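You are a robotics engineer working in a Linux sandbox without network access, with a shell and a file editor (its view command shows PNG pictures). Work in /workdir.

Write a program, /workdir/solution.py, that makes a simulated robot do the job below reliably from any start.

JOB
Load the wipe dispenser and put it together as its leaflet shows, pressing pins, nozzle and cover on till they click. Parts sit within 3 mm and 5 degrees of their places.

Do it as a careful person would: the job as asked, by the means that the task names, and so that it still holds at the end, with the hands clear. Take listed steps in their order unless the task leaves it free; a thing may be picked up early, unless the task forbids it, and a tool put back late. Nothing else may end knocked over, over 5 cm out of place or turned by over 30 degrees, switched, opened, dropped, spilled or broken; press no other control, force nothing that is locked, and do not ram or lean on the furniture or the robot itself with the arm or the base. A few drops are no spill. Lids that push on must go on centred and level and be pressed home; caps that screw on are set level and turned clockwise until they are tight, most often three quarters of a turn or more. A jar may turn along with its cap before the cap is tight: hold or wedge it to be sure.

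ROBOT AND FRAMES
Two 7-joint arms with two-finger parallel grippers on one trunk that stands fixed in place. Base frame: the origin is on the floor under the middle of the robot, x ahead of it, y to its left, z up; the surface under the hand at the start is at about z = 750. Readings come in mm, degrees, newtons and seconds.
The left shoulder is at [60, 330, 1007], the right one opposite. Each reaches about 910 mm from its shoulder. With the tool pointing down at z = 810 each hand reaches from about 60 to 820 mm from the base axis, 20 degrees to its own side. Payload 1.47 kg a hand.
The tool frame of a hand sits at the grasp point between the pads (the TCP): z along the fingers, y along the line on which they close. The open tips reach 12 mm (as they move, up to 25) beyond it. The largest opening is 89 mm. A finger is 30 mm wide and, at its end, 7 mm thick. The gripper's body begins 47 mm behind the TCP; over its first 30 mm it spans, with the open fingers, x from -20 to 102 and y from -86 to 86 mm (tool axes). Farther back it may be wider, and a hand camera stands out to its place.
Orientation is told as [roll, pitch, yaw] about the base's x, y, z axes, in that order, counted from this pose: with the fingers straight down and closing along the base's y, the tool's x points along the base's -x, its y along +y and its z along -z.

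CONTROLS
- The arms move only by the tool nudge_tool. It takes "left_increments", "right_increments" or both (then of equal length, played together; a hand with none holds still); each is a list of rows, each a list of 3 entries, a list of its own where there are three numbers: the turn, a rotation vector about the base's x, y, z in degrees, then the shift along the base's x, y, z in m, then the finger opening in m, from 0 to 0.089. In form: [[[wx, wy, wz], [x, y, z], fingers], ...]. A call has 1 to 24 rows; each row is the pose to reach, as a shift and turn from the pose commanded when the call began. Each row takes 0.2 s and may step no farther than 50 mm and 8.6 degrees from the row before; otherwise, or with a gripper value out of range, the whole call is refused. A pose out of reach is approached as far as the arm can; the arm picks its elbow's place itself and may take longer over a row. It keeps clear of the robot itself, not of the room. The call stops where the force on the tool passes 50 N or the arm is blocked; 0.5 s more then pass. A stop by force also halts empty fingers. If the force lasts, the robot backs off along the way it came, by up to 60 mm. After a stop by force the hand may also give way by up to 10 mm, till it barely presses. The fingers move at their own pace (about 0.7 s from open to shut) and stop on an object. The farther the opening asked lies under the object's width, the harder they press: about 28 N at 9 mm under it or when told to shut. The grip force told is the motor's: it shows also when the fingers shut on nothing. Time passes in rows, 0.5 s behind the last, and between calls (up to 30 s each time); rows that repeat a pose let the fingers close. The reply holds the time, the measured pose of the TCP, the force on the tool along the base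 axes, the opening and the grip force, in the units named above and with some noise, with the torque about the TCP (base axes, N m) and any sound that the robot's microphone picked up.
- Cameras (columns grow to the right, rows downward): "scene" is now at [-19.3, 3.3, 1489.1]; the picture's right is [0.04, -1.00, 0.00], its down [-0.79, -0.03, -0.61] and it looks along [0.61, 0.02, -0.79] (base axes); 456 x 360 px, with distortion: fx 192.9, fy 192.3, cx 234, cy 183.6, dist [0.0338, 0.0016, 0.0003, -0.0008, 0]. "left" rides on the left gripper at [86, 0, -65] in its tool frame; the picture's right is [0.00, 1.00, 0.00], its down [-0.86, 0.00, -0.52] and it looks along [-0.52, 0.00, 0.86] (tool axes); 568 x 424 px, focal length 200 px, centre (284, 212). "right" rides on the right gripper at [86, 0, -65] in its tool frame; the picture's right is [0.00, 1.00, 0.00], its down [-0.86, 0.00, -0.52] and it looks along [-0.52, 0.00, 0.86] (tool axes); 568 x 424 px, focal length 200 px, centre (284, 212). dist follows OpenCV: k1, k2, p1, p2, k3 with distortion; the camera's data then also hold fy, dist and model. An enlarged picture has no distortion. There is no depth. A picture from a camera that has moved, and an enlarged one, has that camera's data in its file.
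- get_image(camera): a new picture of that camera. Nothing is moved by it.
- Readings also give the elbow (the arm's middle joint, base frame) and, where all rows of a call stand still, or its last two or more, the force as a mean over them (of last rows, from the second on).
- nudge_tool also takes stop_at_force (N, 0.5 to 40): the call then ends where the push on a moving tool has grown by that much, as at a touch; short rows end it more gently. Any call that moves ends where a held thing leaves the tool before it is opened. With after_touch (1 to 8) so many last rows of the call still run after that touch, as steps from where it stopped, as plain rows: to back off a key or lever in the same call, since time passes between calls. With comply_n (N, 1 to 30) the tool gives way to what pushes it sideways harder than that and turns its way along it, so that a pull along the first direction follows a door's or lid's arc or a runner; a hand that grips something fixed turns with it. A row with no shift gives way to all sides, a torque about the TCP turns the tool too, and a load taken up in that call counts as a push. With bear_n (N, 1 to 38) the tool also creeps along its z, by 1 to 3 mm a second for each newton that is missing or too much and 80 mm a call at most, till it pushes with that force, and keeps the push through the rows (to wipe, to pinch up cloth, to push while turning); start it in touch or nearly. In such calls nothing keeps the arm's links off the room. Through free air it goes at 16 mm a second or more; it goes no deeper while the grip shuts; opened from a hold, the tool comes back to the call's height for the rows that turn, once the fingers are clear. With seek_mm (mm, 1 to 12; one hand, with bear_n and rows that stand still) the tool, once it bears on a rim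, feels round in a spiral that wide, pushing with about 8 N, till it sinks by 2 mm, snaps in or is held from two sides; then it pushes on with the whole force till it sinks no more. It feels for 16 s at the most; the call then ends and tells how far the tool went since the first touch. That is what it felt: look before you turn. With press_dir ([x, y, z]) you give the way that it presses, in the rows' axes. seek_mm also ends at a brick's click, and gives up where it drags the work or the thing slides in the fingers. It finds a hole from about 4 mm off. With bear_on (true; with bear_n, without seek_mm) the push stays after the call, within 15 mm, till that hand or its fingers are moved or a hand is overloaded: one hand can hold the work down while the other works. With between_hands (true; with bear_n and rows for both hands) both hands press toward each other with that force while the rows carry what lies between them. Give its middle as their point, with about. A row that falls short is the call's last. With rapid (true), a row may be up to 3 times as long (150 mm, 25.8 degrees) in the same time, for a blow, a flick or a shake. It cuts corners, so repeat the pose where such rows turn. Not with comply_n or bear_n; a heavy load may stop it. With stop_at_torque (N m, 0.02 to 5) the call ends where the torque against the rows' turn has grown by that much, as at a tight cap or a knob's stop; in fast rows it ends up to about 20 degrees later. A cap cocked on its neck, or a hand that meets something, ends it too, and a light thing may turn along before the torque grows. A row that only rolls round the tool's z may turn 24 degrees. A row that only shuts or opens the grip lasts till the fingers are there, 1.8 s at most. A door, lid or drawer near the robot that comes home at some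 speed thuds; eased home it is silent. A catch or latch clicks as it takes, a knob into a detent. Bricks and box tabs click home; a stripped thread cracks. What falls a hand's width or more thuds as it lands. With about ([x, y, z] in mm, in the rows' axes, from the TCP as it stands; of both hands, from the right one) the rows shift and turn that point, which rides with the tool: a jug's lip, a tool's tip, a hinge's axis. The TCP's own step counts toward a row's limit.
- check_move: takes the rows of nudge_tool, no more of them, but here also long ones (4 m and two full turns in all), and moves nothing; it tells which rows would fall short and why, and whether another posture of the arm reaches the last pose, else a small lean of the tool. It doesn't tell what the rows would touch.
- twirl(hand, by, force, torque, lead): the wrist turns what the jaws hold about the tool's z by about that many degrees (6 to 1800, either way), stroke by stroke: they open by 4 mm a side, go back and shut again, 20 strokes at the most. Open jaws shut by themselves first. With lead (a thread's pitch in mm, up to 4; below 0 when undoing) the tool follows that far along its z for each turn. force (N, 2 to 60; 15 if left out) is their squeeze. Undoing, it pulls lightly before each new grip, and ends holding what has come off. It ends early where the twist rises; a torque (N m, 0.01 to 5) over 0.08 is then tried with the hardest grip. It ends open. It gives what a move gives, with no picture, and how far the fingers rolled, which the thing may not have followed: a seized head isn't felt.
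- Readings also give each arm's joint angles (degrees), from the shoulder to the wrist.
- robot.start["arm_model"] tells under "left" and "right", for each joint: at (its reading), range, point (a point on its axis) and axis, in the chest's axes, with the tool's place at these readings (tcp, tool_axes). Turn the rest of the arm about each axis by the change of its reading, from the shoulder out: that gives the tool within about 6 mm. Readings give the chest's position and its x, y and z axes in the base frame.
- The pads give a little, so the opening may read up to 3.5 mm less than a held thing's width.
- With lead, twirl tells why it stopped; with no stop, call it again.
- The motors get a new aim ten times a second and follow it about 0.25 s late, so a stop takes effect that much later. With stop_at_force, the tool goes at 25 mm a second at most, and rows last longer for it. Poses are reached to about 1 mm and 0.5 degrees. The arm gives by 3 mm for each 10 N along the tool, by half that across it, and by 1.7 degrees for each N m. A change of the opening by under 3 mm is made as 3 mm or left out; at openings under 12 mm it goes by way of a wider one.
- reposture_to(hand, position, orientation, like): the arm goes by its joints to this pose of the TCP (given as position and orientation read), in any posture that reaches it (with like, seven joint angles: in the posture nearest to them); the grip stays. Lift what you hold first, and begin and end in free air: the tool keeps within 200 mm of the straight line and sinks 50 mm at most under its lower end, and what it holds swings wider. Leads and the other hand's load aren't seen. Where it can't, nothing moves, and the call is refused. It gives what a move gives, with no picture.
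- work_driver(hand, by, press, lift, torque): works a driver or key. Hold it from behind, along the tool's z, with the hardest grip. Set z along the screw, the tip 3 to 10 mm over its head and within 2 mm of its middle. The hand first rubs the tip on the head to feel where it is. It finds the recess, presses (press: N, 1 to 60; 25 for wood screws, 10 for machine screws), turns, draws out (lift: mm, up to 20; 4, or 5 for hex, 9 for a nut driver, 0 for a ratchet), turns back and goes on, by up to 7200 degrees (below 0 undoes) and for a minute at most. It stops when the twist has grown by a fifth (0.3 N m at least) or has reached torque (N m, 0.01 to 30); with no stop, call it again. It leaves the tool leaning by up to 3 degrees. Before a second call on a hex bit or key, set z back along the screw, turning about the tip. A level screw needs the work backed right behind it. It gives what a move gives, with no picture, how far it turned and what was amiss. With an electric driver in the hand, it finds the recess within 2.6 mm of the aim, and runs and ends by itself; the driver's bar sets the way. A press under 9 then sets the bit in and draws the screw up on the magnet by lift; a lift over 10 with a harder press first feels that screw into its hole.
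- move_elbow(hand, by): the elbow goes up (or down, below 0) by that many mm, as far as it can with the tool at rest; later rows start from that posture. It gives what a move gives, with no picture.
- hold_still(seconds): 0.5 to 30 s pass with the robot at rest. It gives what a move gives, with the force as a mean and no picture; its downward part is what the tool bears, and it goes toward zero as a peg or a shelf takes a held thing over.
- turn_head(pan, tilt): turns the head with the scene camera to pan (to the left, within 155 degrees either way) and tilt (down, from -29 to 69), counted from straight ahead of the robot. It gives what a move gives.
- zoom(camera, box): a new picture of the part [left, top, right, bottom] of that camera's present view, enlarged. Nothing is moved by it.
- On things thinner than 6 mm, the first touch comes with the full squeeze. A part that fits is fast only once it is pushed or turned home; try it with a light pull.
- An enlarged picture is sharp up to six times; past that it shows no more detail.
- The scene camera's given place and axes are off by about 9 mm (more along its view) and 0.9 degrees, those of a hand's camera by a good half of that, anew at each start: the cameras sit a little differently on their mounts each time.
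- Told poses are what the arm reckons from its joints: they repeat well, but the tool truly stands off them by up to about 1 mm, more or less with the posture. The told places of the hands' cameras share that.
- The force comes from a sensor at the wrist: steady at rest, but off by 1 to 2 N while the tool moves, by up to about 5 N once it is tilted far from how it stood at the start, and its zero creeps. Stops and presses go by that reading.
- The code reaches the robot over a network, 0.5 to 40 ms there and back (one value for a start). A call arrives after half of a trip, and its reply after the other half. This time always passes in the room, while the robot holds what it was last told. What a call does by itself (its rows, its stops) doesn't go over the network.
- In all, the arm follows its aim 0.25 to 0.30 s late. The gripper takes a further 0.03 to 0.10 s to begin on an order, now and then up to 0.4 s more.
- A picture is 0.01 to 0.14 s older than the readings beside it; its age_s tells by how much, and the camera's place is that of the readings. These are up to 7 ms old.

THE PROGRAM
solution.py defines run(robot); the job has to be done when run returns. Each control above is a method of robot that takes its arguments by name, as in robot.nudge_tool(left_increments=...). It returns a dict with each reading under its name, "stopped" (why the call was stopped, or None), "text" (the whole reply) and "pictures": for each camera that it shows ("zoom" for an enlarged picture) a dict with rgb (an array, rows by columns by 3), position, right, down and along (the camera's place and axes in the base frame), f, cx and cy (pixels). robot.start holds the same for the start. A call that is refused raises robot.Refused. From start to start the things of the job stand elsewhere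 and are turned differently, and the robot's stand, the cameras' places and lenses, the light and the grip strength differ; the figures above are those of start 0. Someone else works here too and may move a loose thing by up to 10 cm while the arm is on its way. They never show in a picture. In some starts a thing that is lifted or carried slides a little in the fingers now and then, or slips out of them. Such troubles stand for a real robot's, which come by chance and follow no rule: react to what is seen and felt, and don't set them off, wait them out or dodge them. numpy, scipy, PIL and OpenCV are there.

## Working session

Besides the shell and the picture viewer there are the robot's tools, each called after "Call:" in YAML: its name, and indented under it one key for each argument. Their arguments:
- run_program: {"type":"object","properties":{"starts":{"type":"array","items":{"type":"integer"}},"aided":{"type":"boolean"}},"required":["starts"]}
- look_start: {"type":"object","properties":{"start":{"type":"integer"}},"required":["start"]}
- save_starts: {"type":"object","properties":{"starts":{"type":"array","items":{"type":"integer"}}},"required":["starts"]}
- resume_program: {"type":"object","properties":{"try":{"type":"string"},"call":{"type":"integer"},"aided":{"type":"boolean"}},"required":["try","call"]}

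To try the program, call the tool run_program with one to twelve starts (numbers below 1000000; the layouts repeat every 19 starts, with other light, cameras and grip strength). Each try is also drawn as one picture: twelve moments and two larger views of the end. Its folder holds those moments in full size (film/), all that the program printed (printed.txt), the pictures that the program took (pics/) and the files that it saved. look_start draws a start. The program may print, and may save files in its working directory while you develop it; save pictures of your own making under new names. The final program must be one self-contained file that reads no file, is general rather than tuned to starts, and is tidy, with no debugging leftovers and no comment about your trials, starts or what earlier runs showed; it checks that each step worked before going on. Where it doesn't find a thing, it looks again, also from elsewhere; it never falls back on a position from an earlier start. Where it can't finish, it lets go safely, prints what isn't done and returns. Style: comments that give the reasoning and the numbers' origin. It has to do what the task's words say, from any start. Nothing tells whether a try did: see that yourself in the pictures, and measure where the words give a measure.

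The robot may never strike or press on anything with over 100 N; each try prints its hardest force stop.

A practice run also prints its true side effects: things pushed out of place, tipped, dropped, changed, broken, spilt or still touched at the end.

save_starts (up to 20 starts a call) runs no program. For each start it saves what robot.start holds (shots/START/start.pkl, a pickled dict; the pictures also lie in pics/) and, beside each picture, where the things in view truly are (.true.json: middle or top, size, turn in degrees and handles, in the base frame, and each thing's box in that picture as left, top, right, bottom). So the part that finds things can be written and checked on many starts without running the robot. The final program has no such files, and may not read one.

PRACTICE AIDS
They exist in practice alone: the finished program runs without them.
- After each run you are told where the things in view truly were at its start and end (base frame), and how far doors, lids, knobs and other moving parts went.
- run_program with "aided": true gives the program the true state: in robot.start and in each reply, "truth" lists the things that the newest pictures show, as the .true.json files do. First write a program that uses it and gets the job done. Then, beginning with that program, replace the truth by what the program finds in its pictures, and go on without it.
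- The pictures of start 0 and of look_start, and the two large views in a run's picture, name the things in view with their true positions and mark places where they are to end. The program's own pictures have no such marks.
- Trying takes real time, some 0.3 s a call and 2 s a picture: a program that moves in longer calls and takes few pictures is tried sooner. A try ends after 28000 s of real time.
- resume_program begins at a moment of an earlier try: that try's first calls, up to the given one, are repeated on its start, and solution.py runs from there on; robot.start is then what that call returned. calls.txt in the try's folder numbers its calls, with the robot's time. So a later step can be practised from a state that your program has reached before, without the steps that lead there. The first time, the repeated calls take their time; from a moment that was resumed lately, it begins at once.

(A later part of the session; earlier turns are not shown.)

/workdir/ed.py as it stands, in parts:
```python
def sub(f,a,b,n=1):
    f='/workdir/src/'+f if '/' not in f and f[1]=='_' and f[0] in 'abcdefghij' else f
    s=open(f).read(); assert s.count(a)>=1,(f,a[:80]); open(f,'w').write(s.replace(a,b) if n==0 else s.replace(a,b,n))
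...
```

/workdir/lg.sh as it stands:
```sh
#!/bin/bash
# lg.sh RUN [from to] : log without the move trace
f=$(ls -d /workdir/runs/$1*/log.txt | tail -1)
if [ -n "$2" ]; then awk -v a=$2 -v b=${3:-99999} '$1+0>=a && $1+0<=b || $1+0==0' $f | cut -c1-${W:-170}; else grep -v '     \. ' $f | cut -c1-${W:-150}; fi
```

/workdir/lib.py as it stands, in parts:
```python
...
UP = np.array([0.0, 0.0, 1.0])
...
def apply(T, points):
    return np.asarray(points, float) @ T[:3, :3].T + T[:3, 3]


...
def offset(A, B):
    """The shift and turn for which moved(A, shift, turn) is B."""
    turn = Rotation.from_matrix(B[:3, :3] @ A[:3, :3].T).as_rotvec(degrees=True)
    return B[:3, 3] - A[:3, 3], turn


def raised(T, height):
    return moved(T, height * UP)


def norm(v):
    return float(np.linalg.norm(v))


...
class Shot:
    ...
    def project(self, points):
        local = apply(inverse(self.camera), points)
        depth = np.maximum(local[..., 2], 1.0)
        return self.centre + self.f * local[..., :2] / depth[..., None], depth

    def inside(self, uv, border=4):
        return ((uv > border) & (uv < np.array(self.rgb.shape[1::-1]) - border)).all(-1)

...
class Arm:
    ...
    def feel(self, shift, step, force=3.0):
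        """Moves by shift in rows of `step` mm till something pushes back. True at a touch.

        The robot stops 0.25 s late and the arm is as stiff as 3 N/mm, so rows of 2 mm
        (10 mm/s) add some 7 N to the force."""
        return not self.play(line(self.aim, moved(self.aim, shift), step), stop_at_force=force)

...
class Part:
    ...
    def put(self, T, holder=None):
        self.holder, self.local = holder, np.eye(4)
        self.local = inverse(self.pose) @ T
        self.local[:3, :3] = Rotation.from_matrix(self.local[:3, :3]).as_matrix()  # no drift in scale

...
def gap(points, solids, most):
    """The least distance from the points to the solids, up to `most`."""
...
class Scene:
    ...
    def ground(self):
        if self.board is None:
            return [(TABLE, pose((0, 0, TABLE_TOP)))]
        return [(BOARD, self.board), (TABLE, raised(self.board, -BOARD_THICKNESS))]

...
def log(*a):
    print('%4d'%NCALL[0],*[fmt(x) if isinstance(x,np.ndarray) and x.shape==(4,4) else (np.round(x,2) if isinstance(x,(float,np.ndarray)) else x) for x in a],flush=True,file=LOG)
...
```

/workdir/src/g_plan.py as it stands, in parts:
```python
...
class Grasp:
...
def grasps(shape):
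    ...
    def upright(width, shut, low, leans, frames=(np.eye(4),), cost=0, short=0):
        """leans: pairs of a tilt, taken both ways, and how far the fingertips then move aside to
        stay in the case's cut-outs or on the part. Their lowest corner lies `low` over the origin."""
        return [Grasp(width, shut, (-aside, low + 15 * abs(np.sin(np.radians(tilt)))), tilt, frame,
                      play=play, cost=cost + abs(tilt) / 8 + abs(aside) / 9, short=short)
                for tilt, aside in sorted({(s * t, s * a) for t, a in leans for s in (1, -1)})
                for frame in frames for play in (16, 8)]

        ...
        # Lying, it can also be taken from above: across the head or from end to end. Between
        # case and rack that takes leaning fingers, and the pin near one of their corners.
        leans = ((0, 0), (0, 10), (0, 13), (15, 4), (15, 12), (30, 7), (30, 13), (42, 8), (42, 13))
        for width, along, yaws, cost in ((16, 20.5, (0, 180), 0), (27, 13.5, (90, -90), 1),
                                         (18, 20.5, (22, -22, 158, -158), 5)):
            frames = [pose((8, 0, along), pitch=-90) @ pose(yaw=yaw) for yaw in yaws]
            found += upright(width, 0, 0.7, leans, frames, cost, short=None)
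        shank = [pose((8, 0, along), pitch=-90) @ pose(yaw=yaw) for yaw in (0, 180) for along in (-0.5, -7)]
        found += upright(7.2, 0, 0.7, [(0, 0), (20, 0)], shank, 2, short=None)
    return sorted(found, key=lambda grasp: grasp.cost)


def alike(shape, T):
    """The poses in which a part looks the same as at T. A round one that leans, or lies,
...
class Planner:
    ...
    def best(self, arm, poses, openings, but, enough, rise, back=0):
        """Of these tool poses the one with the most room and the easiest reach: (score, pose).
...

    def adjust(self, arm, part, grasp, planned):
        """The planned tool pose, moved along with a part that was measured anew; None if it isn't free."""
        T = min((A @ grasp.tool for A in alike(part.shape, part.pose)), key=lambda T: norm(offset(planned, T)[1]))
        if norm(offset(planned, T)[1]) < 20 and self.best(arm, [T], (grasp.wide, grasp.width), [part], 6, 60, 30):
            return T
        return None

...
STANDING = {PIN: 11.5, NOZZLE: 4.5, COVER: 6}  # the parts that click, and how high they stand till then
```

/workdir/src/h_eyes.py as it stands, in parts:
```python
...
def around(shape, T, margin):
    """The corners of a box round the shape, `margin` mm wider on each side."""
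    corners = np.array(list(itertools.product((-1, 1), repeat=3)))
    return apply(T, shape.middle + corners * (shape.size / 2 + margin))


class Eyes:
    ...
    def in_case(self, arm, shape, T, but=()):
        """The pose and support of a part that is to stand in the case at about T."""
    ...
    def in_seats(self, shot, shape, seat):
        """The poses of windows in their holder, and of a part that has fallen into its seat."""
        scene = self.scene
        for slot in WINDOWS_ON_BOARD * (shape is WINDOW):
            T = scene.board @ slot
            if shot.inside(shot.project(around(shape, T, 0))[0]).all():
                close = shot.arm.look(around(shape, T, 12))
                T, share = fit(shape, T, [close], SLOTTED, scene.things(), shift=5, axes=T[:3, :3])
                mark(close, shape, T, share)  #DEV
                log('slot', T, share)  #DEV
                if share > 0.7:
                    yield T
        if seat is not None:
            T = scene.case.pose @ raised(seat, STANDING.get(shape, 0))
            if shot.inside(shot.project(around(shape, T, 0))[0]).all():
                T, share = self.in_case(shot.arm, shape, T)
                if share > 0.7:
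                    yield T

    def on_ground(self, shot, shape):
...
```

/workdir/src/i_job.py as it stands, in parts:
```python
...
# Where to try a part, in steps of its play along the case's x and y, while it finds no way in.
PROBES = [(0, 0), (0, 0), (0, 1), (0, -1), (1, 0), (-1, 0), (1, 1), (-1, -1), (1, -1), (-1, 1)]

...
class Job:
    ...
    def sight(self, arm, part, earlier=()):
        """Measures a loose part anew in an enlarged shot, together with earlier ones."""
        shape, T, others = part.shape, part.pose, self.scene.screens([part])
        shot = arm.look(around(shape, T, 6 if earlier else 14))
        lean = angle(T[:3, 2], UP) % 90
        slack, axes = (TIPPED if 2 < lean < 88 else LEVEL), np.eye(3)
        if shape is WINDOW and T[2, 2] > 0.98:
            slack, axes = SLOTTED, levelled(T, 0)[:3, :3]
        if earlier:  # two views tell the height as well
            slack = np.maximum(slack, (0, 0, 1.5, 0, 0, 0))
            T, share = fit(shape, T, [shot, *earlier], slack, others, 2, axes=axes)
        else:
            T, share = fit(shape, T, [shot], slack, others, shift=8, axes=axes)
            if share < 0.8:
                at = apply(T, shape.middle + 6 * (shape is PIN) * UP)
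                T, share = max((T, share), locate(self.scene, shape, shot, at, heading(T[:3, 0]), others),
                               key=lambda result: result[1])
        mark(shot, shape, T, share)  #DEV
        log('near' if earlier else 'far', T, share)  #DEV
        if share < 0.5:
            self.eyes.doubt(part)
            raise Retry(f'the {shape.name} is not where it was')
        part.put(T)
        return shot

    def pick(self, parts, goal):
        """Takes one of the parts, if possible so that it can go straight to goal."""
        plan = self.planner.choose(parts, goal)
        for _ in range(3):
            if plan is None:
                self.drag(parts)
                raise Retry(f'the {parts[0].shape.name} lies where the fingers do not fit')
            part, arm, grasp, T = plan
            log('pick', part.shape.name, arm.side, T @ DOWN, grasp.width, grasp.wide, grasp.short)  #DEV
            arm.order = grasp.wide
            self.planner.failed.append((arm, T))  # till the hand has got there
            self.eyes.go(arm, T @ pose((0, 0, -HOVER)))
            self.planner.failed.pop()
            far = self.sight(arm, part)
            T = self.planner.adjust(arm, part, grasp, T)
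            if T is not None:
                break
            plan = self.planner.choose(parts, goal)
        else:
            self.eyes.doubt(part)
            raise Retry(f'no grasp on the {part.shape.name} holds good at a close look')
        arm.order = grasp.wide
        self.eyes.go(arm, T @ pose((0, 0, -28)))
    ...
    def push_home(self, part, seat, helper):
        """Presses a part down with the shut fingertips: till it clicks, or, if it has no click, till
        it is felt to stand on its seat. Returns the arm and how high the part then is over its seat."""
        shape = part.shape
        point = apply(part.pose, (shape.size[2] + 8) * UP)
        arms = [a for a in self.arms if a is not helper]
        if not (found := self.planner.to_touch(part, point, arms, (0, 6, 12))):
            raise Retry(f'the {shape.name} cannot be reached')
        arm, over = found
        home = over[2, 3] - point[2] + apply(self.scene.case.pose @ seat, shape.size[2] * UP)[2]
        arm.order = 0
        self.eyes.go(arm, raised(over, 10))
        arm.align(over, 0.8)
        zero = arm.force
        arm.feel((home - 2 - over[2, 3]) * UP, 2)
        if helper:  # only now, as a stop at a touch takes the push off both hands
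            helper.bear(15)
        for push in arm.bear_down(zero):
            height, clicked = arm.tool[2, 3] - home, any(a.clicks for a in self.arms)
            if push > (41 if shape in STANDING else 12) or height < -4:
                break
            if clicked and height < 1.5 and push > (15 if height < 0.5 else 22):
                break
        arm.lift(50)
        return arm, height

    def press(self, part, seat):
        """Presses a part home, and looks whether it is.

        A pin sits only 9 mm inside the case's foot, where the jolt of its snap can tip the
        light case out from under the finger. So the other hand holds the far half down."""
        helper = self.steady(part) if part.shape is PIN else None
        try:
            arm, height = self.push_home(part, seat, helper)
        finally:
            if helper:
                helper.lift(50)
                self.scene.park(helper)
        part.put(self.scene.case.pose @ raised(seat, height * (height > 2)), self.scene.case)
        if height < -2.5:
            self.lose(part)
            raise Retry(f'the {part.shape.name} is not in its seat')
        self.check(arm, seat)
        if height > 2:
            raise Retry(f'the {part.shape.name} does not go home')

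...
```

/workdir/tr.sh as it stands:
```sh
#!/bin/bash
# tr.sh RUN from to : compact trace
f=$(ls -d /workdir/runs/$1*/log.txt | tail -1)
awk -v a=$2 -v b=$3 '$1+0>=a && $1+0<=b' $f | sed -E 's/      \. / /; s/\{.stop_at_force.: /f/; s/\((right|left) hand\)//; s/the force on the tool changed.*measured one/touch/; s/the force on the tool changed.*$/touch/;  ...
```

```bash
cd /workdir && a=$(grep "STATE 10" runs/043_start154/log.txt | awk '{print $1}'); ./lg.sh 043_start154 | awk -v a=$a '$1+0>=a && $1+0<=a+130' | cut -c1-120 | head -70
```

```text
 440 in case [-74.9 29.2 61.6 | -0.2 -0.1 0.0] 1.0
 440 STATE 10
 440 pick corner pin right [483.7 -231.1 788.5 | 0.0 -0.0 176.3] 18 34 None
 445 far [462.2 -239.8 789.5 | -180.0 0.0 -180.0] 0.05
 445 RETRY the corner pin is not where it was
 458 hunt corner pin [ 464.05 -232.42  797.51] None 0.0 3
 462 spot corner pin [284.6 -127.8 777.5 | 180.0 0.0 -180.0] 0.68
 467 spot corner pin [279.2 149.0 754.0 | -0.1 73.0 -179.6] 0.37
 467 spot corner pin [279.1 123.0 754.0 | 0.0 73.0 179.9] 0.22
 471 spot corner pin [286.0 -128.0 777.5 | 180.0 0.0 -180.0] 0.64
 480 spot corner pin [285.4 -127.6 777.5 | -180.0 0.0 -180.0] 0.65
 484 spot corner pin [659.4 -447.6 758.5 | -174.0 90.0 57.5] 0.54
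 485 spot corner pin [660.1 -494.4 758.5 | 178.6 90.0 -62.8] 0.4
 489 spot corner pin [285.7 -129.2 777.5 | 180.0 -0.0 180.0] 0.74
 492 spot corner pin [267.3 -130.4 758.5 | 176.7 90.0 178.0] 1.0
 492 found corner pin [267.3 -130.4 758.5 | 176.7 90.0 178.0]
 492 pick corner pin right [277.8 -130.2 776.5 | 0.0 -0.0 -178.7] 16 32 None
 495 far [285.3 -129.0 777.5 | 180.0 0.0 -180.0] 0.73
 495 pick corner pin right [300.6 -129.7 792.0 | -0.0 -35.0 177.2] 7.2 23.2 None
 498 far [284.5 -128.2 777.6 | -180.0 0.1 -180.0] 0.98
 500 near [286.9 -128.5 778.9 | -180.0 0.1 -180.0] 0.98
 503 gripped 7.3 27.9 [-0.29 -0.43  0.39]
 505 in hand [-0.24  0.45  0.38] [-0.13 -0.52  0.09] 0.94
 511 staged [320.8 -59.0 770.5 | -90.0 89.8 -149.9]
 511 pick corner pin right [338.9 -90.3 789.6 | 0.0 53.0 -59.9] 16 32 8.5
 514 far [321.7 -58.7 770.5 | -98.2 89.8 -157.9] 1.0
 516 near [321.8 -58.9 770.9 | -103.3 89.8 -163.3] 0.83
 519 gripped 15.7 27.7 [ 0.36 -0.46 -0.46]
 524 in hand [ 0.37  0.13 -0.22] [ 0.02  0.03 -0.01] 0.98
 525 track [499.9 12.0 762.6 | -0.0 0.0 -89.3] 0.9 1
 527 in hand [ 0.28  0.25 -0.11] [ 0.3  -0.12 -0.23] 0.97
 528 track [500.8 11.2 763.7 | -0.0 0.1 -89.3] 0.93 2
 530 aligned (0, 0) [ 0.29 -0.24 -0.1 ]
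 531 lowered corner pin True 12.9 [ 0.2 -0.2 -0.6]
 531 press 874.4 [ 0.12 -0.35  0.2 ] [0. 0.] False
 532 press 873.8 [-0.61 -0.81  2.51] [0.2 0.1] False
 533 press 872.8 [-1.25 -1.31  4.38] [0. 0.] False
 534 press 872.4 [-0.19 -0.04  5.6 ] [-0.1 -0.2] False
 535 press 870.6 [-0.47 -0.03  6.48] [-0.1 -0.4] False
 535 stuck 9.1 6.48
 539 in case [-75.3 -29.1 70.4 | -0.1 0.4 -135.0] 1.0
 546 press 866.6 [0. 0. 0.] [0. 0.] False
 547 press 866.5 [-1.44 -0.52  2.8 ] [0.2 0. ] False
 548 press 866.4 [-1.21  0.27  5.11] [0.2 0. ] False
 549 press 866.3 [-0.99  0.03  7.76] [ 0.1 -0.1] False
 550 press 866.2 [-0.79 -0.26 10.31] [ 0.  -0.1] False
 551 press 866.1 [-1.24 -0.65 12.13] [ 0.  -0.1] False
 552 press 866.1 [-0.14  0.72 14.26] [-0.2  0. ] False
 553 press 866.0 [-1.86 -0.08 17.81] [-0.2  0. ] False
 553 press 883.7 [-0.04  0.18  0.06] [0. 0.] False
 554 press 882.8 [0.21 0.09 1.41] [-0.2 -0.2] False
 555 press 882.1 [-0.23 -0.38  3.74] [-0.3  0.3] False
 556 press 881.2 [-0.53  0.39  5.67] [-0.2 -0.2] False
 557 press 880.7 [-0.41  0.03  7.88] [-0.4  0.1] False
 558 press 880.2 [-0.97  0.37 10.61] [-0.1 -0.1] False
 559 press 879.8 [-0.87 -0.16 12.2 ] [-0.4  0.2] False
 560 press 879.1 [-1.37  0.03 14.98] [-0.2  0.3] False
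 561 press 878.7 [-0.97  0.38 17.12] [-0.5  0.3] False
 562 press 874.4 [ 0.85 -0.71 13.28] [-0.6  0.2] True
 563 press 874.3 [-0.49  0.17 16.84] [-0.6  0.1] True
 567 RETRY the corner pin is not in its seat
```

```bash
cd /workdir && a=$(grep "STATE 10" runs/043_start157/log.txt | awk '{print $1}'); ./lg.sh 043_start157 | awk -v a=$a '$1+0>=a' | cut -c1-120 | head -60
```

```text
 464 in case [-74.7 28.3 61.8 | 0.0 0.3 0.0] 0.98
 464 STATE 10
 464 pick corner pin right [560.6 -92.1 788.1 | 0.0 -0.0 152.9] 27 35 None
 469 far [567.6 -110.3 770.3 | -0.3 90.0 62.4] 0.96
 469 pick corner pin right [560.4 -124.1 791.6 | 0.0 20.0 -117.3] 7.2 15.2 None
 472 far [567.4 -110.6 770.3 | -175.4 90.0 -112.8] 0.9
 474 near [567.4 -110.4 769.6 | -2.3 90.0 60.8] 0.96
 477 gripped 0.0 22.3 [-0.09 -0.34 -0.57]
 478 RETRY the fingers missed the corner pin
 482 spot corner pin [568.5 -108.0 770.3 | -177.3 90.0 -114.0] 0.92
 482 found corner pin [568.5 -108.0 770.3 | -177.3 90.0 -114.0]
 482 drag corner pin [568.5 -108.0 770.3 | -177.3 90.0 -114.0] [-70.71  84.26   0.  ]
 485 far [568.4 -108.6 770.2 | -179.4 90.0 -113.8] 0.88
 489 RETRY the corner pin lies where the fingers do not fit
 494 spot nozzle [521.9 -140.7 762.3 | -0.0 -0.0 -89.9] 0.99
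 494 found nozzle [521.9 -140.7 762.3 | -0.0 -0.0 -89.9]
 494 spot corner pin [556.2 -102.1 765.7 | -0.0 73.0 60.1] 0.96
 494 found corner pin [556.2 -102.1 765.7 | -0.0 73.0 60.1]
 494 pick corner pin right [556.9 -100.9 788.4 | -0.0 -3.0 -119.9] 7.2 23.2 None
 497 far [555.7 -102.2 765.2 | 0.1 74.0 60.1] 1.0
 497 pick corner pin right [558.5 -93.4 789.7 | -5.9 -0.2 -141.2] 18 26 None
 499 far [555.6 -102.3 764.9 | 0.0 74.1 60.1] 1.0
 499 pick corner pin right [562.1 -90.7 791.7 | -6.1 -15.1 -139.6] 18 26 None
 502 far [555.2 -102.7 764.4 | -0.5 74.2 60.1] 0.97
 502 RETRY no grasp on the corner pin holds good at a close look
 506 spot corner pin [556.1 -102.3 765.7 | 0.0 73.0 60.0] 0.96
 506 found corner pin [556.1 -102.3 765.7 | 0.0 73.0 60.0]
 506 pick corner pin right [556.9 -101.0 788.4 | 0.0 -3.0 -120.0] 7.2 23.2 None
 509 far [555.9 -102.1 765.2 | -0.0 74.0 60.0] 1.0
 509 pick corner pin right [558.6 -93.3 789.6 | -5.9 -0.1 -141.2] 18 26 None
 511 far [555.5 -102.2 764.8 | -0.0 74.1 60.0] 1.0
 511 pick corner pin right [562.0 -90.6 791.6 | -6.1 -15.1 -139.6] 18 26 None
 514 far [555.0 -102.8 764.3 | -0.8 74.2 60.0] 0.97
 514 RETRY no grasp on the corner pin holds good at a close look
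 518 spot corner pin [556.1 -102.2 765.7 | 0.0 73.0 59.9] 0.96
 518 found corner pin [556.1 -102.2 765.7 | 0.0 73.0 59.9]
 518 pick corner pin right [556.8 -101.0 788.5 | 0.0 -3.0 -120.2] 7.2 23.2 None
 521 far [555.5 -102.4 765.3 | -0.2 74.1 59.9] 1.0
 521 pick corner pin right [558.2 -93.5 789.7 | -5.9 -0.2 -141.2] 18 26 None
 523 far [555.8 -102.3 764.7 | -0.1 74.0 59.8] 1.0
 523 pick corner pin right [562.3 -90.7 791.5 | -6.1 -15.1 -139.6] 18 26 None
 526 far [554.8 -102.8 764.3 | -0.9 74.2 59.8] 0.96
 526 RETRY no grasp on the corner pin holds good at a close look
 530 spot corner pin [556.4 -102.3 765.7 | 0.0 73.0 59.8] 0.96
 530 found corner pin [556.4 -102.3 765.7 | 0.0 73.0 59.8]
 530 pick corner pin right [557.1 -101.1 788.5 | 0.0 -3.0 -120.2] 7.2 15.2 None
 533 far [555.8 -102.4 765.2 | -0.2 74.0 59.8] 1.0
 533 pick corner pin right [558.5 -93.5 789.6 | -5.9 -0.1 -141.2] 18 26 None
 535 far [555.4 -102.4 764.7 | -0.3 74.1 59.8] 1.0
 535 pick corner pin right [561.9 -90.8 791.5 | -6.1 -15.1 -139.6] 18 26 None
 538 far [554.8 -102.8 764.3 | -0.6 74.4 59.8] 1.0
 538 RETRY no grasp on the corner pin holds good at a close look
 542 spot corner pin [556.3 -102.2 765.7 | 0.0 73.0 60.0] 0.95
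 542 found corner pin [556.3 -102.2 765.7 | 0.0 73.0 60.0]
 542 pick corner pin right [557.0 -101.0 788.4 | -0.0 -3.0 -120.0] 7.2 15.2 None
 545 far [555.6 -102.4 765.2 | -0.0 74.1 60.0] 1.0
 545 pick corner pin right [558.4 -93.5 789.6 | -5.9 -0.2 -141.2] 18 26 None
 547 far [555.6 -102.2 764.8 | -0.0 74.0 60.0] 1.0
 547 pick corner pin right [562.1 -90.6 791.6 | -6.1 -15.0 -139.6] 18 26 None
 550 far [555.1 -102.9 764.3 | -0.8 74.2 59.9] 0.98
```

```bash
cd /workdir && ./lg.sh 043_start154 | awk '$1+0>=567 && $1+0<=625' | cut -c1-120 | head -24; echo; ./lg.sh 043_start155 | grep "track\|lowered side\|STATE\|calib\|aligned\|pick side" | cut -c1-100 | head -80
```

```text
 567 RETRY the corner pin is not in its seat
 572 in case [-73.9 -28.7 73.2 | 0.2 0.0 -0.0] 0.44
 580 hunt corner pin [471.02  85.78 797.51] [467.4 81.8 862.3 | -164.5 -2.7 -36.1] 0.97 3
 580 found corner pin [467.4 81.8 862.3 | -164.5 -2.7 -36.1]
 580 pick corner pin left [477.6 86.2 880.2 | -4.3 -19.7 -148.8] 7.2 23.2 None
 583 far [476.8 90.0 862.5 | -169.0 -5.6 -36.7] 0.4
 583 RETRY the corner pin is not where it was
 588 in case [-73.9 -28.7 73.3 | 0.1 -0.1 -0.0] 0.44
 596 hunt corner pin [470.02  84.34 797.51] [472.9 80.8 861.3 | 163.4 -4.4 -168.2] 1.0 3
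 596 found corner pin [472.9 80.8 861.3 | 163.4 -4.4 -168.2]
 596 pick corner pin left [476.1 91.8 879.0 | -9.0 -19.8 -89.7] 7.2 23.2 None
 599 far [470.2 92.7 861.6 | 169.4 -5.9 -167.9] 0.18
 599 RETRY the corner pin is not where it was
 604 in case [-73.9 -28.3 73.3 | 0.2 -0.1 -0.0] 0.45
 612 hunt corner pin [471.16  84.36 797.51] [472.1 80.3 861.7 | -171.8 15.4 -46.6] 1.0 3
 612 found corner pin [472.1 80.3 861.7 | -171.8 15.4 -46.6]
 612 pick corner pin left [473.2 91.8 877.0 | 5.6 38.1 94.0] 7.2 23.2 None
 615 far [471.9 82.7 862.3 | -179.5 7.7 -47.3] 1.0
 617 near [471.8 82.8 862.5 | -179.5 7.3 -47.3] 1.0
 620 gripped 0.0 22.1 [-1.13 -1.96 -2.33]
 621 RETRY the fingers missed the corner pin

  26 calibrated left 6 [500.2 -40.4 762.0 | 0.0 0.0 -90.1] 0.18 [5.3 -1.3 2.6 | -0.3 -0.1 -0.0]
  46 calibrated right 6 [501.0 -39.9 760.7 | 0.0 0.0 -89.8] 0.15 [-3.9 1.0 3.3 | 0.1 -0.0 -0.2]
  46 STATE -1
  78 STATE 0
  94 track [502.8 -39.0 762.0 | -0.0 -0.0 -89.7] 1.0 1
  97 aligned (0, 0) [ 0.1   0.47 -0.23]
 102 STATE 1
 116 track [502.8 -39.1 761.8 | -0.0 -0.0 -89.6] 1.0 1
 119 aligned (0, 0) [-0.39 -0.26 -0.02]
 124 STATE 2
 140 track [503.0 -38.8 760.8 | 0.0 -0.0 -89.4] 1.0 1
 143 aligned (0, 0) [-0.12 -0.44 -0.58]
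 147 STATE 3
 163 track [503.0 -39.2 761.8 | -0.0 -0.0 -89.7] 1.0 1
 166 aligned (0, 0) [0.31 0.13 0.25]
 170 STATE 4
 170 pick side window left [455.5 326.6 832.1 | -1.3 0.0 180.0] 4 20 0
 184 track [502.8 -39.6 761.9 | -0.0 -0.1 -89.5] 0.98 1
 187 track [503.0 -39.6 761.9 | -0.0 -0.1 -89.6] 1.0 2
 190 aligned (0, 0) [ 0.05 -0.12  0.32]
 191 lowered side window True 58.28 [-0.2  0.6  0.5]
 192 lowered side window True 57.98 [-0.1  0.3  0.1]
 194 lowered side window False -0.02 [-2.6  2.5  5.3]
 197 STATE 5
 197 pick side window left [455.2 287.0 832.1 | 1.3 -0.3 -179.9] 4 20 0
 210 track [502.7 -39.5 762.0 | 0.0 -0.0 -89.6] 0.97 1
 213 track [502.8 -39.5 761.9 | 0.0 -0.0 -89.6] 1.0 2
 214 aligned (0, 0) [ 0.17 -0.19 -0.2 ]
 215 lowered side window True 58.2 [-0.2  0.5  0.2]
 216 lowered side window True 58.1 [-0.2  0.2  0.6]
 220 track [502.9 -39.5 762.1 | 0.0 -0.0 -89.5] 0.99 1
 223 track [502.8 -39.5 761.8 | -0.0 -0.0 -89.5] 1.0 2
 228 aligned (0, 0) [-0.1   0.23 -0.05]
 229 lowered side window True 58.25 [-0.1  0.8 -0.2]
 230 lowered side window True 58.05 [-0.1  0.4  0.4]
 234 track [502.8 -39.4 762.1 | 0.0 -0.0 -89.6] 0.99 1
 237 track [502.8 -39.4 761.9 | 0.0 -0.0 -89.6] 1.0 2
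 240 aligned (0, 1) [-0.13 -0.13  0.01]
 241 lowered side window True 58.69 [-0.1  0.1  0.1]
 242 lowered side window True 58.49 [-0.4  0.4  0.1]
 246 track [502.8 -39.4 762.1 | 0.0 -0.0 -89.6] 0.97 1
 249 track [502.9 -39.4 761.8 | 0.0 -0.0 -89.6] 1.0 2
 254 aligned (0, -1) [ 0.61  0.3  -0.58]
 255 lowered side window True 58.38 [0.4 0.4 0. ]
 256 lowered side window True 58.18 [0.2 0.2 0.2]
 260 track [502.7 -39.4 762.0 | 0.0 -0.0 -89.6] 0.97 1
 263 track [502.8 -39.5 761.9 | 0.1 -0.0 -89.6] 1.0 2
 264 aligned (1, 0) [ 0.21 -0.1   0.1 ]
 265 lowered side window True 58.8 [-0.3  0.1 -0.1]
 266 lowered side window True 58.8 [-0.3  0.2  0.1]
 270 track [502.8 -39.7 762.2 | 0.0 -0.1 -89.6] 0.99 1
 273 track [502.6 -39.7 762.0 | -0.0 -0.1 -89.6] 1.0 2
 278 aligned (-1, 0) [-0.36  0.01 -0.05]
 280 lowered side window True -0.15 [-0.4  0.2  0.4]
 283 STATE 6
 299 track [503.4 -38.7 760.9 | -0.0 0.0 -89.4] 0.96 1
 302 aligned (0, 0) [-0.47 -0.11  0.74]
 306 track [503.9 -38.7 760.9 | 0.0 -0.0 -89.2] 0.98 1
 307 STATE 7
 321 track [503.5 -38.9 760.5 | 0.0 0.0 -89.3] 1.0 1
 324 track [503.3 -38.6 760.3 | -0.0 0.1 -89.3] 0.99 2
 325 aligned (0, 0) [ 0.14 -0.37  0.63]
 366 STATE 8
 380 track [504.0 -39.0 760.4 | 0.0 -0.0 -89.5] 1.0 1
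 383 track [503.9 -39.0 760.2 | 0.0 0.0 -89.6] 0.99 2
 384 aligned (0, 0) [ 0.01 -0.3  -0.25]
 424 STATE 9
 457 track [504.5 -38.2 760.5 | 0.0 -0.0 -89.4] 1.0 1
 460 track [504.6 -38.4 760.7 | 0.2 -0.0 -89.5] 1.0 2
 462 aligned (0, 0) [-0.41  0.11  0.02]
 502 STATE 10
 533 track [503.5 -38.4 762.1 | 0.0 0.0 -89.6] 0.99 1
 536 track [503.6 -38.8 761.8 | 0.0 -0.1 -89.6] 1.0 2
 538 aligned (0, 0) [ 0.55  0.23 -0.36]
 577 STATE 11
 593 track [504.0 -38.5 761.0 | 0.0 0.0 -89.5] 1.0 1
 596 track [504.0 -38.2 761.0 | 0.0 0.0 -89.4] 1.0 2
 597 aligned (0, 0) [-0.    0.03 -0.21]
 616 STATE 12
 630 track [504.7 -38.6 761.1 | -0.0 0.0 -89.4] 1.0 1
```

```bash
cd /workdir && cat src/f_find.py | head -120
```

```text
# ---------------------------------------------------------------- finding parts

CELL = 2.0  # mm, of the map onto which pictures are laid


def grid(x, y):
    return np.stack(np.meshgrid(x, y, [0.0]), -1)[:, :, 0]


MAP = grid(np.arange(-500, 500, CELL), np.arange(-300, 300, CELL))


def level(length, width, beyond=np.nan):
    """Heights over the map: 0 in a rectangle round its middle. Where they are NaN, nothing is sought."""
    return np.where((np.abs(MAP[..., :2]) < (length / 2, width / 2)).all(-1), 0, beyond)


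GROUND = level(*BOARD.size[:2], -BOARD_THICKNESS) + level(1000, BOARD.size[1] + 2 * TABLE_FRONT + 16)
# The faces by which a part is spotted from above: length, width, corner radius, height, the
# range of its log brightness over the wood's, and the least score. The steel plate mirrors:
# either it is bright, or it looks like the wood and its collar is dark.
FACES = {CASE: [(168, 84, 10, 55, -1.2, 1, 0.25)], LID: [(168, 84, 10, 12, 0, 2, 0.65)],
         REFILL: [(124, 56, 1, 16, 0.1, 2, 0.7)], PAD: [(127, 57, 1, 16, -1, 1, 0.7)],
         PLATE: [(124, 56, 6, 3, -1, 2, 0.55), (68, 24, 12, 12, -3, -0.35, 0.5)],
         COVER: [(48, 48, 24, 12, -0.55, 1, 0.6)], NOZZLE: [(38, 38, 19, 10, -1.5, 1, 0.45)],
         PIN: [(16, 16, 8, 8, -3, -0.15, 0.3)], WINDOW: [(58, 56, 1, 4, -0.5, 1, 0.5)]}


@lru_cache(maxsize=None)
def stencil(length, width, radius, yaw):
    """A filter that gives the mean over a face less half the mean over a band round it."""
    cells = int((np.hypot(length, width) / 2 + 8) / CELL)
    side = np.arange(-cells, cells + 1) * CELL
    d = Block(length, width, -99, 99, radius).distance(apply(pose(yaw=-yaw), grid(side, side)))
    face, band = d < 0, (d > 2) & (d < 8)
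    return (face / face.sum() - 0.5 * band / band.sum()).astype(np.float32)


def tinted(colour, shape, behind):
    """Where colours are those of the shape rather than of what lies behind it.

    Glare and blur draw a tint toward the latter, so only nearness to that counts against it."""
    off, off_behind = (np.linalg.norm(colour[..., :2] - c, axis=-1) for c in (shape.tint, behind))
    return (off < 0.2 + 0.45 * norm(shape.tint)) & (off < 1.2 * off_behind)


def spots(shot, shape, frame, floor, known=()):
    """Places and headings, best first, where the shape's colour fills a face of its size.

    Searched is the floor, which is told in `frame`, except where known things show."""
    for length, width, radius, height, dark, bright, least in FACES[shape]:
        points = apply(frame, MAP + (height + np.nan_to_num(floor))[..., None] * UP)
        uv = shot.project(points)[0]
        seen = shot.inside(uv) & np.isfinite(floor)
        if not (seen & (floor == 0)).any():
            return
        colour = pick_pixels(shot.colours, uv)
        wood = np.median(colour[seen & (floor == 0)], 0)
        light = (colour[..., 2] - wood[2]) / SHADE
        mask = seen & tinted(colour, shape, wood[:2]) & (light > dark) & (light < bright)
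        for other, T in [*shot.screens, *known]:
            mask[mask] = np.isinf(other.crossing(T, shot.camera[:3, 3], points[mask], 2.0))
        yaws = range(0, 180, 6) if length > width else [0]
        scores = np.array([cv2.filter2D(mask.astype(np.float32), -1, stencil(length, width, radius, yaw),
                                        borderType=cv2.BORDER_CONSTANT) for yaw in yaws])
        best, turn = scores.max(0), np.take(yaws, scores.argmax(0))
        for _ in range(8):
            cell = np.unravel_index(best.argmax(), best.shape)
            if best[cell] < least:
                break
            yield points[cell], heading(frame[:3, 0]) + turn[cell]
            best[np.linalg.norm(MAP - MAP[cell], axis=-1) < max(width, length / 2)] = 0


LEVEL = (30, 30, 0.5, 0.3, 0.3, 30)  # the slack of a thing that lies flat at a known height
TIPPED = (30, 30, 1.5, 15, 15, 30)
ASKEW = (30, 30, 10, 20, 20, 30)  # of one that has come to lie on other things
SLOTTED = (10, 10, 0.5, 5, 2, 3)  # of a window in its holder, in its own axes


def locate(scene, shape, shot, at, yaw, others):
    """The best fitting of the ways in which a part may lie on the ground where the shot shows `at`.

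    Returns its pose and the support. The rarer ways have to fit better by their handicap."""
    sight = at - shot.camera[:3, 3]
    sight /= norm(sight)
    local = apply(inverse(scene.board), at)
    grounds = [scene.ground() + [(STANDS, scene.board)] * (shape is PAD)]
    if scene.inset(at) < 25 and shape.span < 45:  # it may lie low behind the board's edge
        grounds.append(scene.ground()[1:])
    if shape is PIN:  # it lies on its head's side, is tipped by 17 degrees onto its tip, or stands on its head
        ways = [(pose(pitch=pitch, yaw=a), LEVEL, handicap)
                for pitch, handicap in ((90, 0), (73, 0.04)) for a in range(0, 360, 30)]
        ways.append((pose(pitch=180), LEVEL, 0.05))
    else:
        flat = [pose(roll=90, yaw=yaw + a) for a in (0, 90)] if shape is WINDOW else [pose(yaw=yaw)]
        ways = [(moved(A, turn=a * UP), LEVEL, 0) for A in flat for a in ((0,) if shape.round else (0, -4, 4))]
        for axis in np.flatnonzero(np.abs(local[:2]) > BOARD.size[:2] / 2 - 0.6 * shape.span):
            hinge = np.cross(UP, scene.board[:3, axis]) * np.sign(local[axis])  # the board's edge
            ways += [(moved(A, turn=tip * hinge), TIPPED, 0.05) for A in flat for tip in (8, 22, 36)]
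    results = [(pose(at), 0.0)]
    for (A, slack, handicap), under in itertools.product(ways, grounds):
        T = moved(A, at - apply(A, shape.middle + 6 * (shape is PIN) * UP))
        T, share = fit(shape, settle(shape, T, sight, under), [shot], slack, others, shift=5 + shape.span / 8)
        if slack is TIPPED:
            T, share = fit(shape, settle(shape, T, sight, under), [shot], slack, others)
        # It can't be inside the board, or in the air before the table.
        if (gap(apply(T, shape.skin), scene.ground(), 0) > -3.5
                and apply(inverse(scene.board) @ T, shape.middle)[1] > -BOARD.size[1] / 2 - TABLE_FRONT - 3):
            results.append((T, share - handicap))
    return max(results, key=lambda result: result[1])


class Evidence:
    """What a shot tells, on a coarse grid, about a shape whose pose is unknown."""

    STRIDE = 3

    def __init__(self, shot, shape, solids):
        self.shot, camera = shot, shot.camera
```

```bash
cd /workdir && W=150 ./tr.sh 043_start155 47 90 | grep -v "spot\|slot\|found" | head -60
```

```text
 47 r 0 reposture [499.7 -269.8 1049.8 | -0.1 12.0 -25.0] F [-0.1 0.3 0. ] w 88.7 0.0 
 48 r 3 [499.7 -269.8 1049.7 | -0.1 12.0 -25.1] F [-0.03 0.34 0.16] w 88.7 0.0 
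 53 r 0 reposture [349.8 -349.9 1040.1 | 0.0 -0.0 90.1] F [0.1 0.2 0.3] w 88.7 0.0 
 54 r 3 [350.0 -350.0 1040.2 | 0.0 -0.0 90.1] F [0.03 0.15 0.02] w 88.7 0.1 
 55 l 0 reposture [499.2 189.7 1049.9 | -0.1 11.9 25.0] F [0.1 0. 0.4] w 88.7 0.1 
 56 l 3 [499.2 189.5 1050.1 | -0.1 11.9 25.1] F [-0.1 0.22 0.26] w 88.7 0.1 
 60 pick corner pin right [296.7 -362.2 787.3 | 0.0 -0.0 -93.8] 16 32 None
 61 l 0 reposture [350.3 350.3 1039.8 | 0.0 -0.1 -90.1] F [-0.3 0.1 0. ] w 88.7 0.0 
 62 l 3 [350.3 350.3 1039.8 | 0.0 -0.1 -90.1] F [-0.2 0.05 0.09] w 88.7 0.1 
 63 r 0 reposture [296.4 -362.2 887.5 | 0.0 -0.1 -93.8] F [0. 0.2 0.1] w 88.7 0.1 
 64 r 3 [296.4 -362.2 887.6 | 0.0 -0.1 -93.8] F [0. 0.16 0.14] w 32.3 0.1 
 65 far [297.1 -341.9 769.2 | -2.5 90.0 -96.3] 1.0
 66 r 4 [295.5 -362.1 814.8 | -0.1 -0.1 -93.8] F [ 0.18 0.21 -0.38] w 32.3 0.0 
 67 near [297.1 -342.3 768.1 | -0.2 90.0 -94.6] 0.99
 68 r 3 [295.5 -362.4 806.3 | 0.0 -0.1 -94.3] F [-0.05 0.3 -0.11] w 32.3 0.0 
 69 r 7 f4.0} [296.3 -362.6 786.9 | 0.1 -0.1 -94.3] F [-0.7 0.1 3.4] w 32.0 0.1 
 70 r 4 [293.1 -362.4 787.4 | -0.2 -0.1 -94.3] F [-6.34 -0.34 8.14] w 16.0 28.2 
 70 gripped 16.0 28.2 [ 2.44 -0.35 -1.33]
 71 r 6 [295.4 -362.5 826.6 | 0.1 -0.1 -94.3] F [-0.17 0.33 0.11] w 16.0 27.4 
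 72 in hand [-0.04 -0.14 4.62] [-0. 1.61 -0.58] 1.0
 73 r 3 [295.1 -362.8 860.0 | 0.1 -0.1 -94.4] F [-0.36 0.45 0.33] w 16.0 27.7 
 74 r 0 reposture [332.2 33.8 860.3 | -0.1 -1.7 -60.5] F [ 0.1 0.5 -0.1] w 16.0 27.8 
 75 r 3 [331.8 35.1 824.1 | -0.1 -1.7 -60.4] F [ 0.07 0.27 -0.35] w 16.0 28.2 
 76 r 10 f3.0} [331.5 34.4 793.5 | -0.1 -1.7 -60.4] F [-0.1 0.2 0.1] w 16.0 27.7 
 77 r 4 [331.4 34.3 793.6 | -0.1 -1.7 -60.4] F [-0.07 0.19 0.12] w 23.5 0.1 
 78 r 7 [331.2 34.3 863.5 | -0.1 -1.7 -60.5] F [0.05 0.32 0.21] w 23.5 0.0 
 78 staged [321.5 51.3 769.4 | -90.0 89.9 -149.8]
 78 STATE 0
 78 pick moisture pad left [560.5 174.8 793.1 | 0.1 0.0 89.9] 57.0 73.0 0
 79 r 0 reposture [350.2 -350.0 1040.0 | -0.2 -0.1 90.1] F [0.2 0.5 0.1] w 23.5 0.1 
 80 r 3 [350.5 -349.7 1040.1 | -0.2 -0.1 90.3] F [0.21 0.41 0.2 ] w 23.5 0.0 
 81 l 0 reposture [561.1 174.5 893.4 | 0.4 -0.0 89.8] F [-0.4 0.3 0. ] w 88.7 0.0 
 82 l 3 [561.1 174.6 893.3 | 0.4 -0.0 89.8] F [-0.27 0.42 0.15] w 72.8 0.1 
 83 far [561.3 176.5 768.8 | -0.1 0.0 -89.7] 1.0
 84 l 4 [561.4 176.9 820.6 | 0.1 0.0 90.3] F [ 0. 0.11 -0.38] w 72.8 0.0 
 85 near [561.3 176.6 768.7 | -0.1 0.0 -89.7] 1.0
 86 l 3 [560.8 176.7 812.8 | 0.0 -0.0 90.3] F [-0.03 0.36 -0.11] w 72.8 0.1 
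 87 l 7 f4.0} [561.7 176.7 792.7 | 0.1 0.0 90.3] F [-0.1 0.3 -0.1] w 72.8 0.1 
 88 l 4 [561.8 176.7 793.1 | 0.0 -0.0 90.3] F [-0.12 0.32 0.61] w 53.7 6.5 
 88 gripped 53.7 6.5 [-0.42 -0.13 -0.18]
 89 l 6 [561.4 176.4 832.9 | 0.1 0.0 90.3] F [-0.31 0.47 -0.14] w 53.0 5.4 
 90 l 3 [561.4 176.3 859.9 | 0.1 0.0 90.3] F [-0.36 0.3 -0.17] w 53.0 5.4 
```

```bash
cd /workdir && python3 - <<'EOF'
import glob,re
import numpy as np
# last press reading of each press, by step
for d in sorted(glob.glob('runs/04[23]_*')):
    out=[];st=-1;last=None
    for l in open(d+'/log.txt'):
        t=l.split()
        if len(t)>2 and t[1]=='STATE':
            if st>=7 and last: out.append('%d:%.1f/%d%s'%(st,last[0]-{11:883.6,12:900.6}.get(st,875.6),last[1],'' if last[2] else '!'))
            st=int(t[2]); last=None
        if len(t)>2 and t[1]=='press':
            f=re.findall(r'\[([^\]]*)\]',l)[0].split(); last=(float(t[2]),float(f[2]),t[-1]=='True')
    print(d[5:],' '.join(out))
EOF
```

```text
042_start135 7:-0.7/15 8:-0.6/17 9:-0.7/19 10:-0.5/16 11:-0.3/23 12:-0.1/15
042_start141 7:-1.0/17 8:-1.1/17 9:0.0/15 10:-0.3/23 11:0.5/16 12:-0.6/22
043_start152 7:-1.1/21 8:-1.1/23 9:-0.9/18 10:-1.0/18 11:-0.3/19 12:-0.4/19
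043_start154 7:0.1/17 8:0.1/21 9:-0.9/15
043_start155 7:-0.7/24 8:-0.5/22 9:-0.7/23 10:-0.5/15 11:-0.2/24 12:-0.3/24
043_start156 7:-0.3/16 8:-0.5/19 9:-1.1/15 10:-1.1/16 11:0.0/27 12:-0.2/15
043_start157 7:-0.3/15 8:-0.7/21 9:-1.0/17
043_start161 7:-0.8/20 8:-0.5/17 9:-1.5/16 10:-1.3/18 11:-1.2/18 12:-0.1/23
043_start164 7:-0.3/16 8:-0.2/16 9:-0.1/21 10:-0.1/22 11:0.7/21 12:0.3/23
043_start165 7:-0.8/20 8:-0.8/17 9:-0.5/15 10:-0.6/17 11:0.1/20 12:-0.5/23
043_start166 7:-0.8/16 8:-0.6/18 9:-1.2/18 10:-1.0/17 11:0.0/19 12:-0.2/15
043_start168 7:0.1/17 8:0.0/18 9:0.1/18 10:0.1/19 11:0.5/19 12:0.5/20
043_start169 7:0.5/31 8:0.4/24 9:-0.4/18 10:-0.4/22 11:1.1/41 12:0.9/24
043_start170 7:-0.5/17 8:-0.7/22 9:-0.4/15 10:-0.6/21 11:0.1/18 12:0.1/18
```

```bash
cd /workdir && cp -r src src_v043 && python3 - <<'EOF'
from ed import *
# 1. press heights from the board, and a wider margin for "not there"
sub('i_job.py',"""        home = over[2, 3] - point[2] + apply(self.scene.case.pose @ seat, shape.size[2] * UP)[2]
""","""        # The case stands on the board, whose height is known better than one look tells the case's.
        home = over[2, 3] - point[2] + self.scene.board[2, 3] + seat[2, 3] + shape.size[2]
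""")
sub('i_job.py',"arm.feel((home - 2 - over[2, 3]) * UP, 2)","arm.feel((home - 3 - over[2, 3]) * UP, 2)")
sub('i_job.py',"if push > (41 if shape in STANDING else 12) or height < -4:","if push > (41 if shape in STANDING else 12) or height < -5:")
sub('i_job.py',"        if height < -2.5:\n","        if height < -4:\n")
# 2. a part that is already home is recognised
sub('h_eyes.py',"""        if seat is not None:
            T = scene.case.pose @ raised(seat, STANDING.get(shape, 0))
            if shot.inside(shot.project(around(shape, T, 0))[0]).all():
                T, share = self.in_case(shot.arm, shape, T)
                if share > 0.7:
                    yield T
""","""        if seat is not None and shot.inside(shot.project(around(shape, scene.case.pose @ seat, 0))[0]).all():
            heights = {STANDING.get(shape, 0) * k for k in (0, 0.5, 1)}
            T, share = max((self.in_case(shot.arm, shape, scene.case.pose @ raised(seat, h)) for h in heights),
                           key=lambda result: result[1])
            if share > 0.7:
                yield T
""")
# 3. no endless replanning
sub('g_plan.py',"""    def adjust(self, arm, part, grasp, planned):
        \"\"\"The planned tool pose, moved along with a part that was measured anew; None if it isn't free.\"\"\"
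        T = min((A @ grasp.tool for A in alike(part.shape, part.pose)), key=lambda T: norm(offset(planned, T)[1]))
        if norm(offset(planned, T)[1]) < 20 and self.best(arm, [T], (grasp.wide, grasp.width), [part], 6, 60, 30):
            return T
""","""    def adjust(self, arm, part, grasp, planned, noise):
        \"\"\"The planned tool pose, moved along with a part that was measured anew; None if it isn't
        free. A change of less than `noise` mm and degrees leaves it as free as it was.\"\"\"
        T = min((A @ grasp.tool for A in alike(part.shape, part.pose)),
                key=lambda T: norm(offset(planned, T)[1]))
        shift, turn = map(norm, offset(planned, T))
        if max(shift, turn) < noise or (
                turn < 20 and self.best(arm, [T], (grasp.wide, grasp.width), [part], 6, 60, 30)):
            return T
""")
sub('i_job.py',"""        for _ in range(3):
            if plan is None:""","""        for noise in (0, 1.5, 3):  # in a tight place each new look would call for a new plan
            if plan is None:""")
sub('i_job.py',"T = self.planner.adjust(arm, part, grasp, T)","T = self.planner.adjust(arm, part, grasp, T, noise)")
sub('i_job.py',"""        part.put(T)
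        return shot
""","""        # What seems to reach into the ground is measured too low.
        part.put(raised(T, -gap(apply(T, shape.skin), self.scene.ground(), 0)))
        return shot
""")
# 4. steeper fingers pass over the thin shank
sub('g_plan.py',"upright(7.2, 0, 0.7, [(0, 0), (20, 0)], shank, 2, short=None)","upright(7.2, 0, 0.7, slight[:1] + ((10, 0),), shank, 2, short=None)")
sub('g_plan.py',"slight[:1] + ((10, 0),)","[(0, 0), (10, 0)]")
sub('i_job.py',"PROBES = [(0, 0), (0, 0), (0, 1), (0, -1), (1, 0), (-1, 0), (1, 1), (-1, -1), (1, -1), (-1, 1)]","PROBES = [(0, 0), (0, 0), (1, 0), (-1, 0), (0, 1), (0, -1), (1, 1), (-1, -1), (1, -1), (-1, 1)]")
EOF
python3 build.py lib; W=160 ./tr.sh 043_start169 305 312; W=160 ./tr.sh 043_start169 461 476; cat t_plan.py | head -50
```

```text
2219 lines
 305 r 3 [421.0 -25.8 861.2 | 0.3 44.9 -75.1] F [ 0.54 -0.15 -0.07] w 32.0 0.1 
 306 far [394.5 77.3 769.7 | -177.2 90.0 105.5] 0.88
 307 r 4 [406.6 23.8 809.7 | -0.3 45.0 -77.6] F [ 0.87 -0.27 -0.63] w 32.0 0.1 
 308 near [394.4 78.1 768.0 | -179.1 90.0 103.4] 0.9
 309 r 3 [405.1 29.9 802.1 | -0.3 45.0 -77.6] F [ 0.55 -0.32 -0.24] w 32.0 0.1 
 310 r 7 f4.0} [403.6 41.3 790.9 | -0.3 45.1 -77.6] F [0.2 0.1 0.2] w 32.0 0.0 stop 7 : touch
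 310 touch at pick [-1.52 2.17 -2.59]
 311 r 2 f4.0} [403.1 41.0 790.9 | -0.3 45.0 -77.6] F [ 0.5 -0.5 0.4] w 32.0 0.1 stop 2 : touch
 311 touch at pick [-1.02 2.47 -2.59]
 311 RETRY the fingers met something beside the corner pin
 312 r 10 [402.9 40.6 940.2 | -0.3 45.1 -77.7] F [ 0.5 -0.4 -0.4] w 32.0 0.1 
 461 in case [-74.8 28.1 62.0 | 0.1 -0.1 -0.0] 1.0
 461 STATE 10
 461 drag corner pin [664.2 -5.3 769.9 | -176.9 90.0 -26.8] [ -51.3 -140.95 0. ]
 462 l 0 reposture [349.8 349.8 1039.8 | -0.2 -0.2 -90.1] F [ 0.8 0.5 -0.6] w 0.0 22.2 
 463 l 3 [350.1 349.7 1039.9 | -0.2 -0.2 -90.2] F [ 0.8 0.52 -0.73] w 0.0 23.0 
 464 r 0 reposture [652.6 1.7 859.9 | 0.0 -0.0 -19.9] F [ 0.1 -0.4 -0.1] w 0.0 19.9 
 465 r 3 [652.4 1.7 858.3 | 0.0 -0.0 -19.9] F [-0.02 -0.41 -0.57] w 0.0 20.1 
 466 far [664.5 -7.0 769.8 | -179.4 89.9 -29.2] 1.0
 467 r 3 [652.1 1.6 823.2 | 0.0 -0.1 -19.9] F [ 0.18 -0.48 -1.19] w 0.0 20.3 
 468 r 20 f2} [652.1 1.0 803.6 | -0.1 -0.0 -19.9] F [ 0.4 -0.5 0. ] w 0.0 21.7 stop 15 : touch
 469 r 21 {'bear_n': 4, 'press_dir': [0, 0, -1]} [602.0 -137.5 787.5 | 0.2 -0.2 -19.9] F [0.7 2.9 4.2] w 0.0 21.1 
 470 r 7 [601.2 -139.7 854.2 | -0.1 -0.1 -19.9] F [ 0.04 -0.53 -0.64] w 0.0 20.4 
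 470 time_s: 731.0
 470 RETRY the right arm fell short by 4 mm
 471 r 6 [601.1 -139.8 940.5 | -0.1 -0.1 -19.9] F [ 0.1 -0.5 -0.8] w 0.0 20.2 
 471 pick corner pin right [595.4 -137.8 787.7 | 0.0 0.1 150.3] 16 32 None
 472 r 0 reposture [595.7 -138.2 887.6 | -0.1 -0.0 150.1] F [ 0.1 -0.2 -0.4] w 0.0 19.8 
 473 r 3 [595.7 -138.2 887.6 | -0.1 -0.0 150.2] F [ 0.19 -0.16 -0.52] w 32.0 0.1 
 474 far [610.7 -138.7 769.8 | -179.4 89.9 -29.2] 0.0
 474 RETRY the corner pin is not where it was
 475 r 4 [595.3 -137.9 939.9 | -0.1 -0.0 150.2] F [-0.1 -0.3 -1.1] w 32.0 0.0 
 476 r 0 reposture [665.9 -170.4 960.4 | -0.2 11.9 -25.1] F [-0.2 -0.1 -0.5] w 32.0 0.1 
from vw import *
import json,time
NAME={'dispenser lid':LID,'weight plate':PLATE,'wipe refill':REFILL,'moisture pad':PAD,'nozzle cover':COVER,'nozzle':NOZZLE,'corner pin':PIN,'side window':WINDOW}
def fail(): raise Retry("nograsp")
def world(st):
    start=pickle.load(open(f'shots/{st}/start.pkl','rb')); r=FA(); r.start=start
    arms=[Arm(r,s) for s in('left','right')]
    for a in arms: a.tool=a.aim=a.rest; a.joints=a.rest_joints
    tr=json.load(open(f'shots/{st}/pics/000_scene.true.json'))['things']
    b=[x for x in tr if 'board' in x['name']][0]['centre']
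    sc=Scene(arms); sc.board=pose((b[0],b[1],762),yaw=-90); case=sc.case=Part(CASE,sc.board@CASE_ON_BOARD); sc.parts=[case]
    for x in tr:
        sh=NAME.get(x['name'])
        if not sh: continue
        A=pose(yaw=x['yaw']); c=np.array(x['centre'])
        if sh is PIN: A=pose(pitch=x['tilt'],yaw=x['yaw'])
        elif x['tilt']>2: A=moved(A,turn=(0,x['tilt']*np.sign(c[0]-b[0]),0))
        sc.parts.append(Part(sh,moved(A,c-apply(A,sh.middle))))
        if sh is not WINDOW and sh is not PAD: sc.parts[-1].put(settle(sh,sc.parts[-1].pose,-UP,sc.ground()))
    return sc,case
if __name__=='__main__':
  for st in map(int,sys.argv[1:]):
    sc,case=world(st); pl=Planner(sc); out=[]; t0=time.time()
    for sh,seat in STEPS:
        goal=case.pose@seat; o=sh.name.split()[-1][:3]+':'; t1=time.time()
        try:
          for k in range(3):
            part,arm,g,T=pl.choose(sc.loose(sh),goal) or fail()
            o+=arm.side[0]+('%.0f'%g.cost if g.cost else '')+'(%.0f)'%(pl.to_take(arm,part,g)[0])
            A=T@inverse(g.tool); keep=arm.tool; arm.tool=T; part.put(A,arm)
            if g.final and pl.to_put(arm,part,g.tool,g.width,raised(goal,g.short)): arm.tool=keep; break
            arm.tool=pl.stopover(arm,part,g,goal); P=part.pose
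            if sh is PIN: P=pose(P[:3,3],pitch=90,yaw=heading(P[:3,2]))
            part.put(settle(sh,P,-UP,sc.ground())); arm.tool=keep; o+='>'
          else: o+='LOOP'
        except Retry as e: o+='FAIL '+str(e); part=([p for p in sc.parts if p.shape is sh and p.holder is not case])[0]
        part.put(case.pose@seat,case); out.append(o+('[%.0fs]'%(time.time()-t1) if time.time()-t1>5 else ''))
    print(st,'%.0fs'%(time.time()-t0),' '.join(out),flush=True)
```

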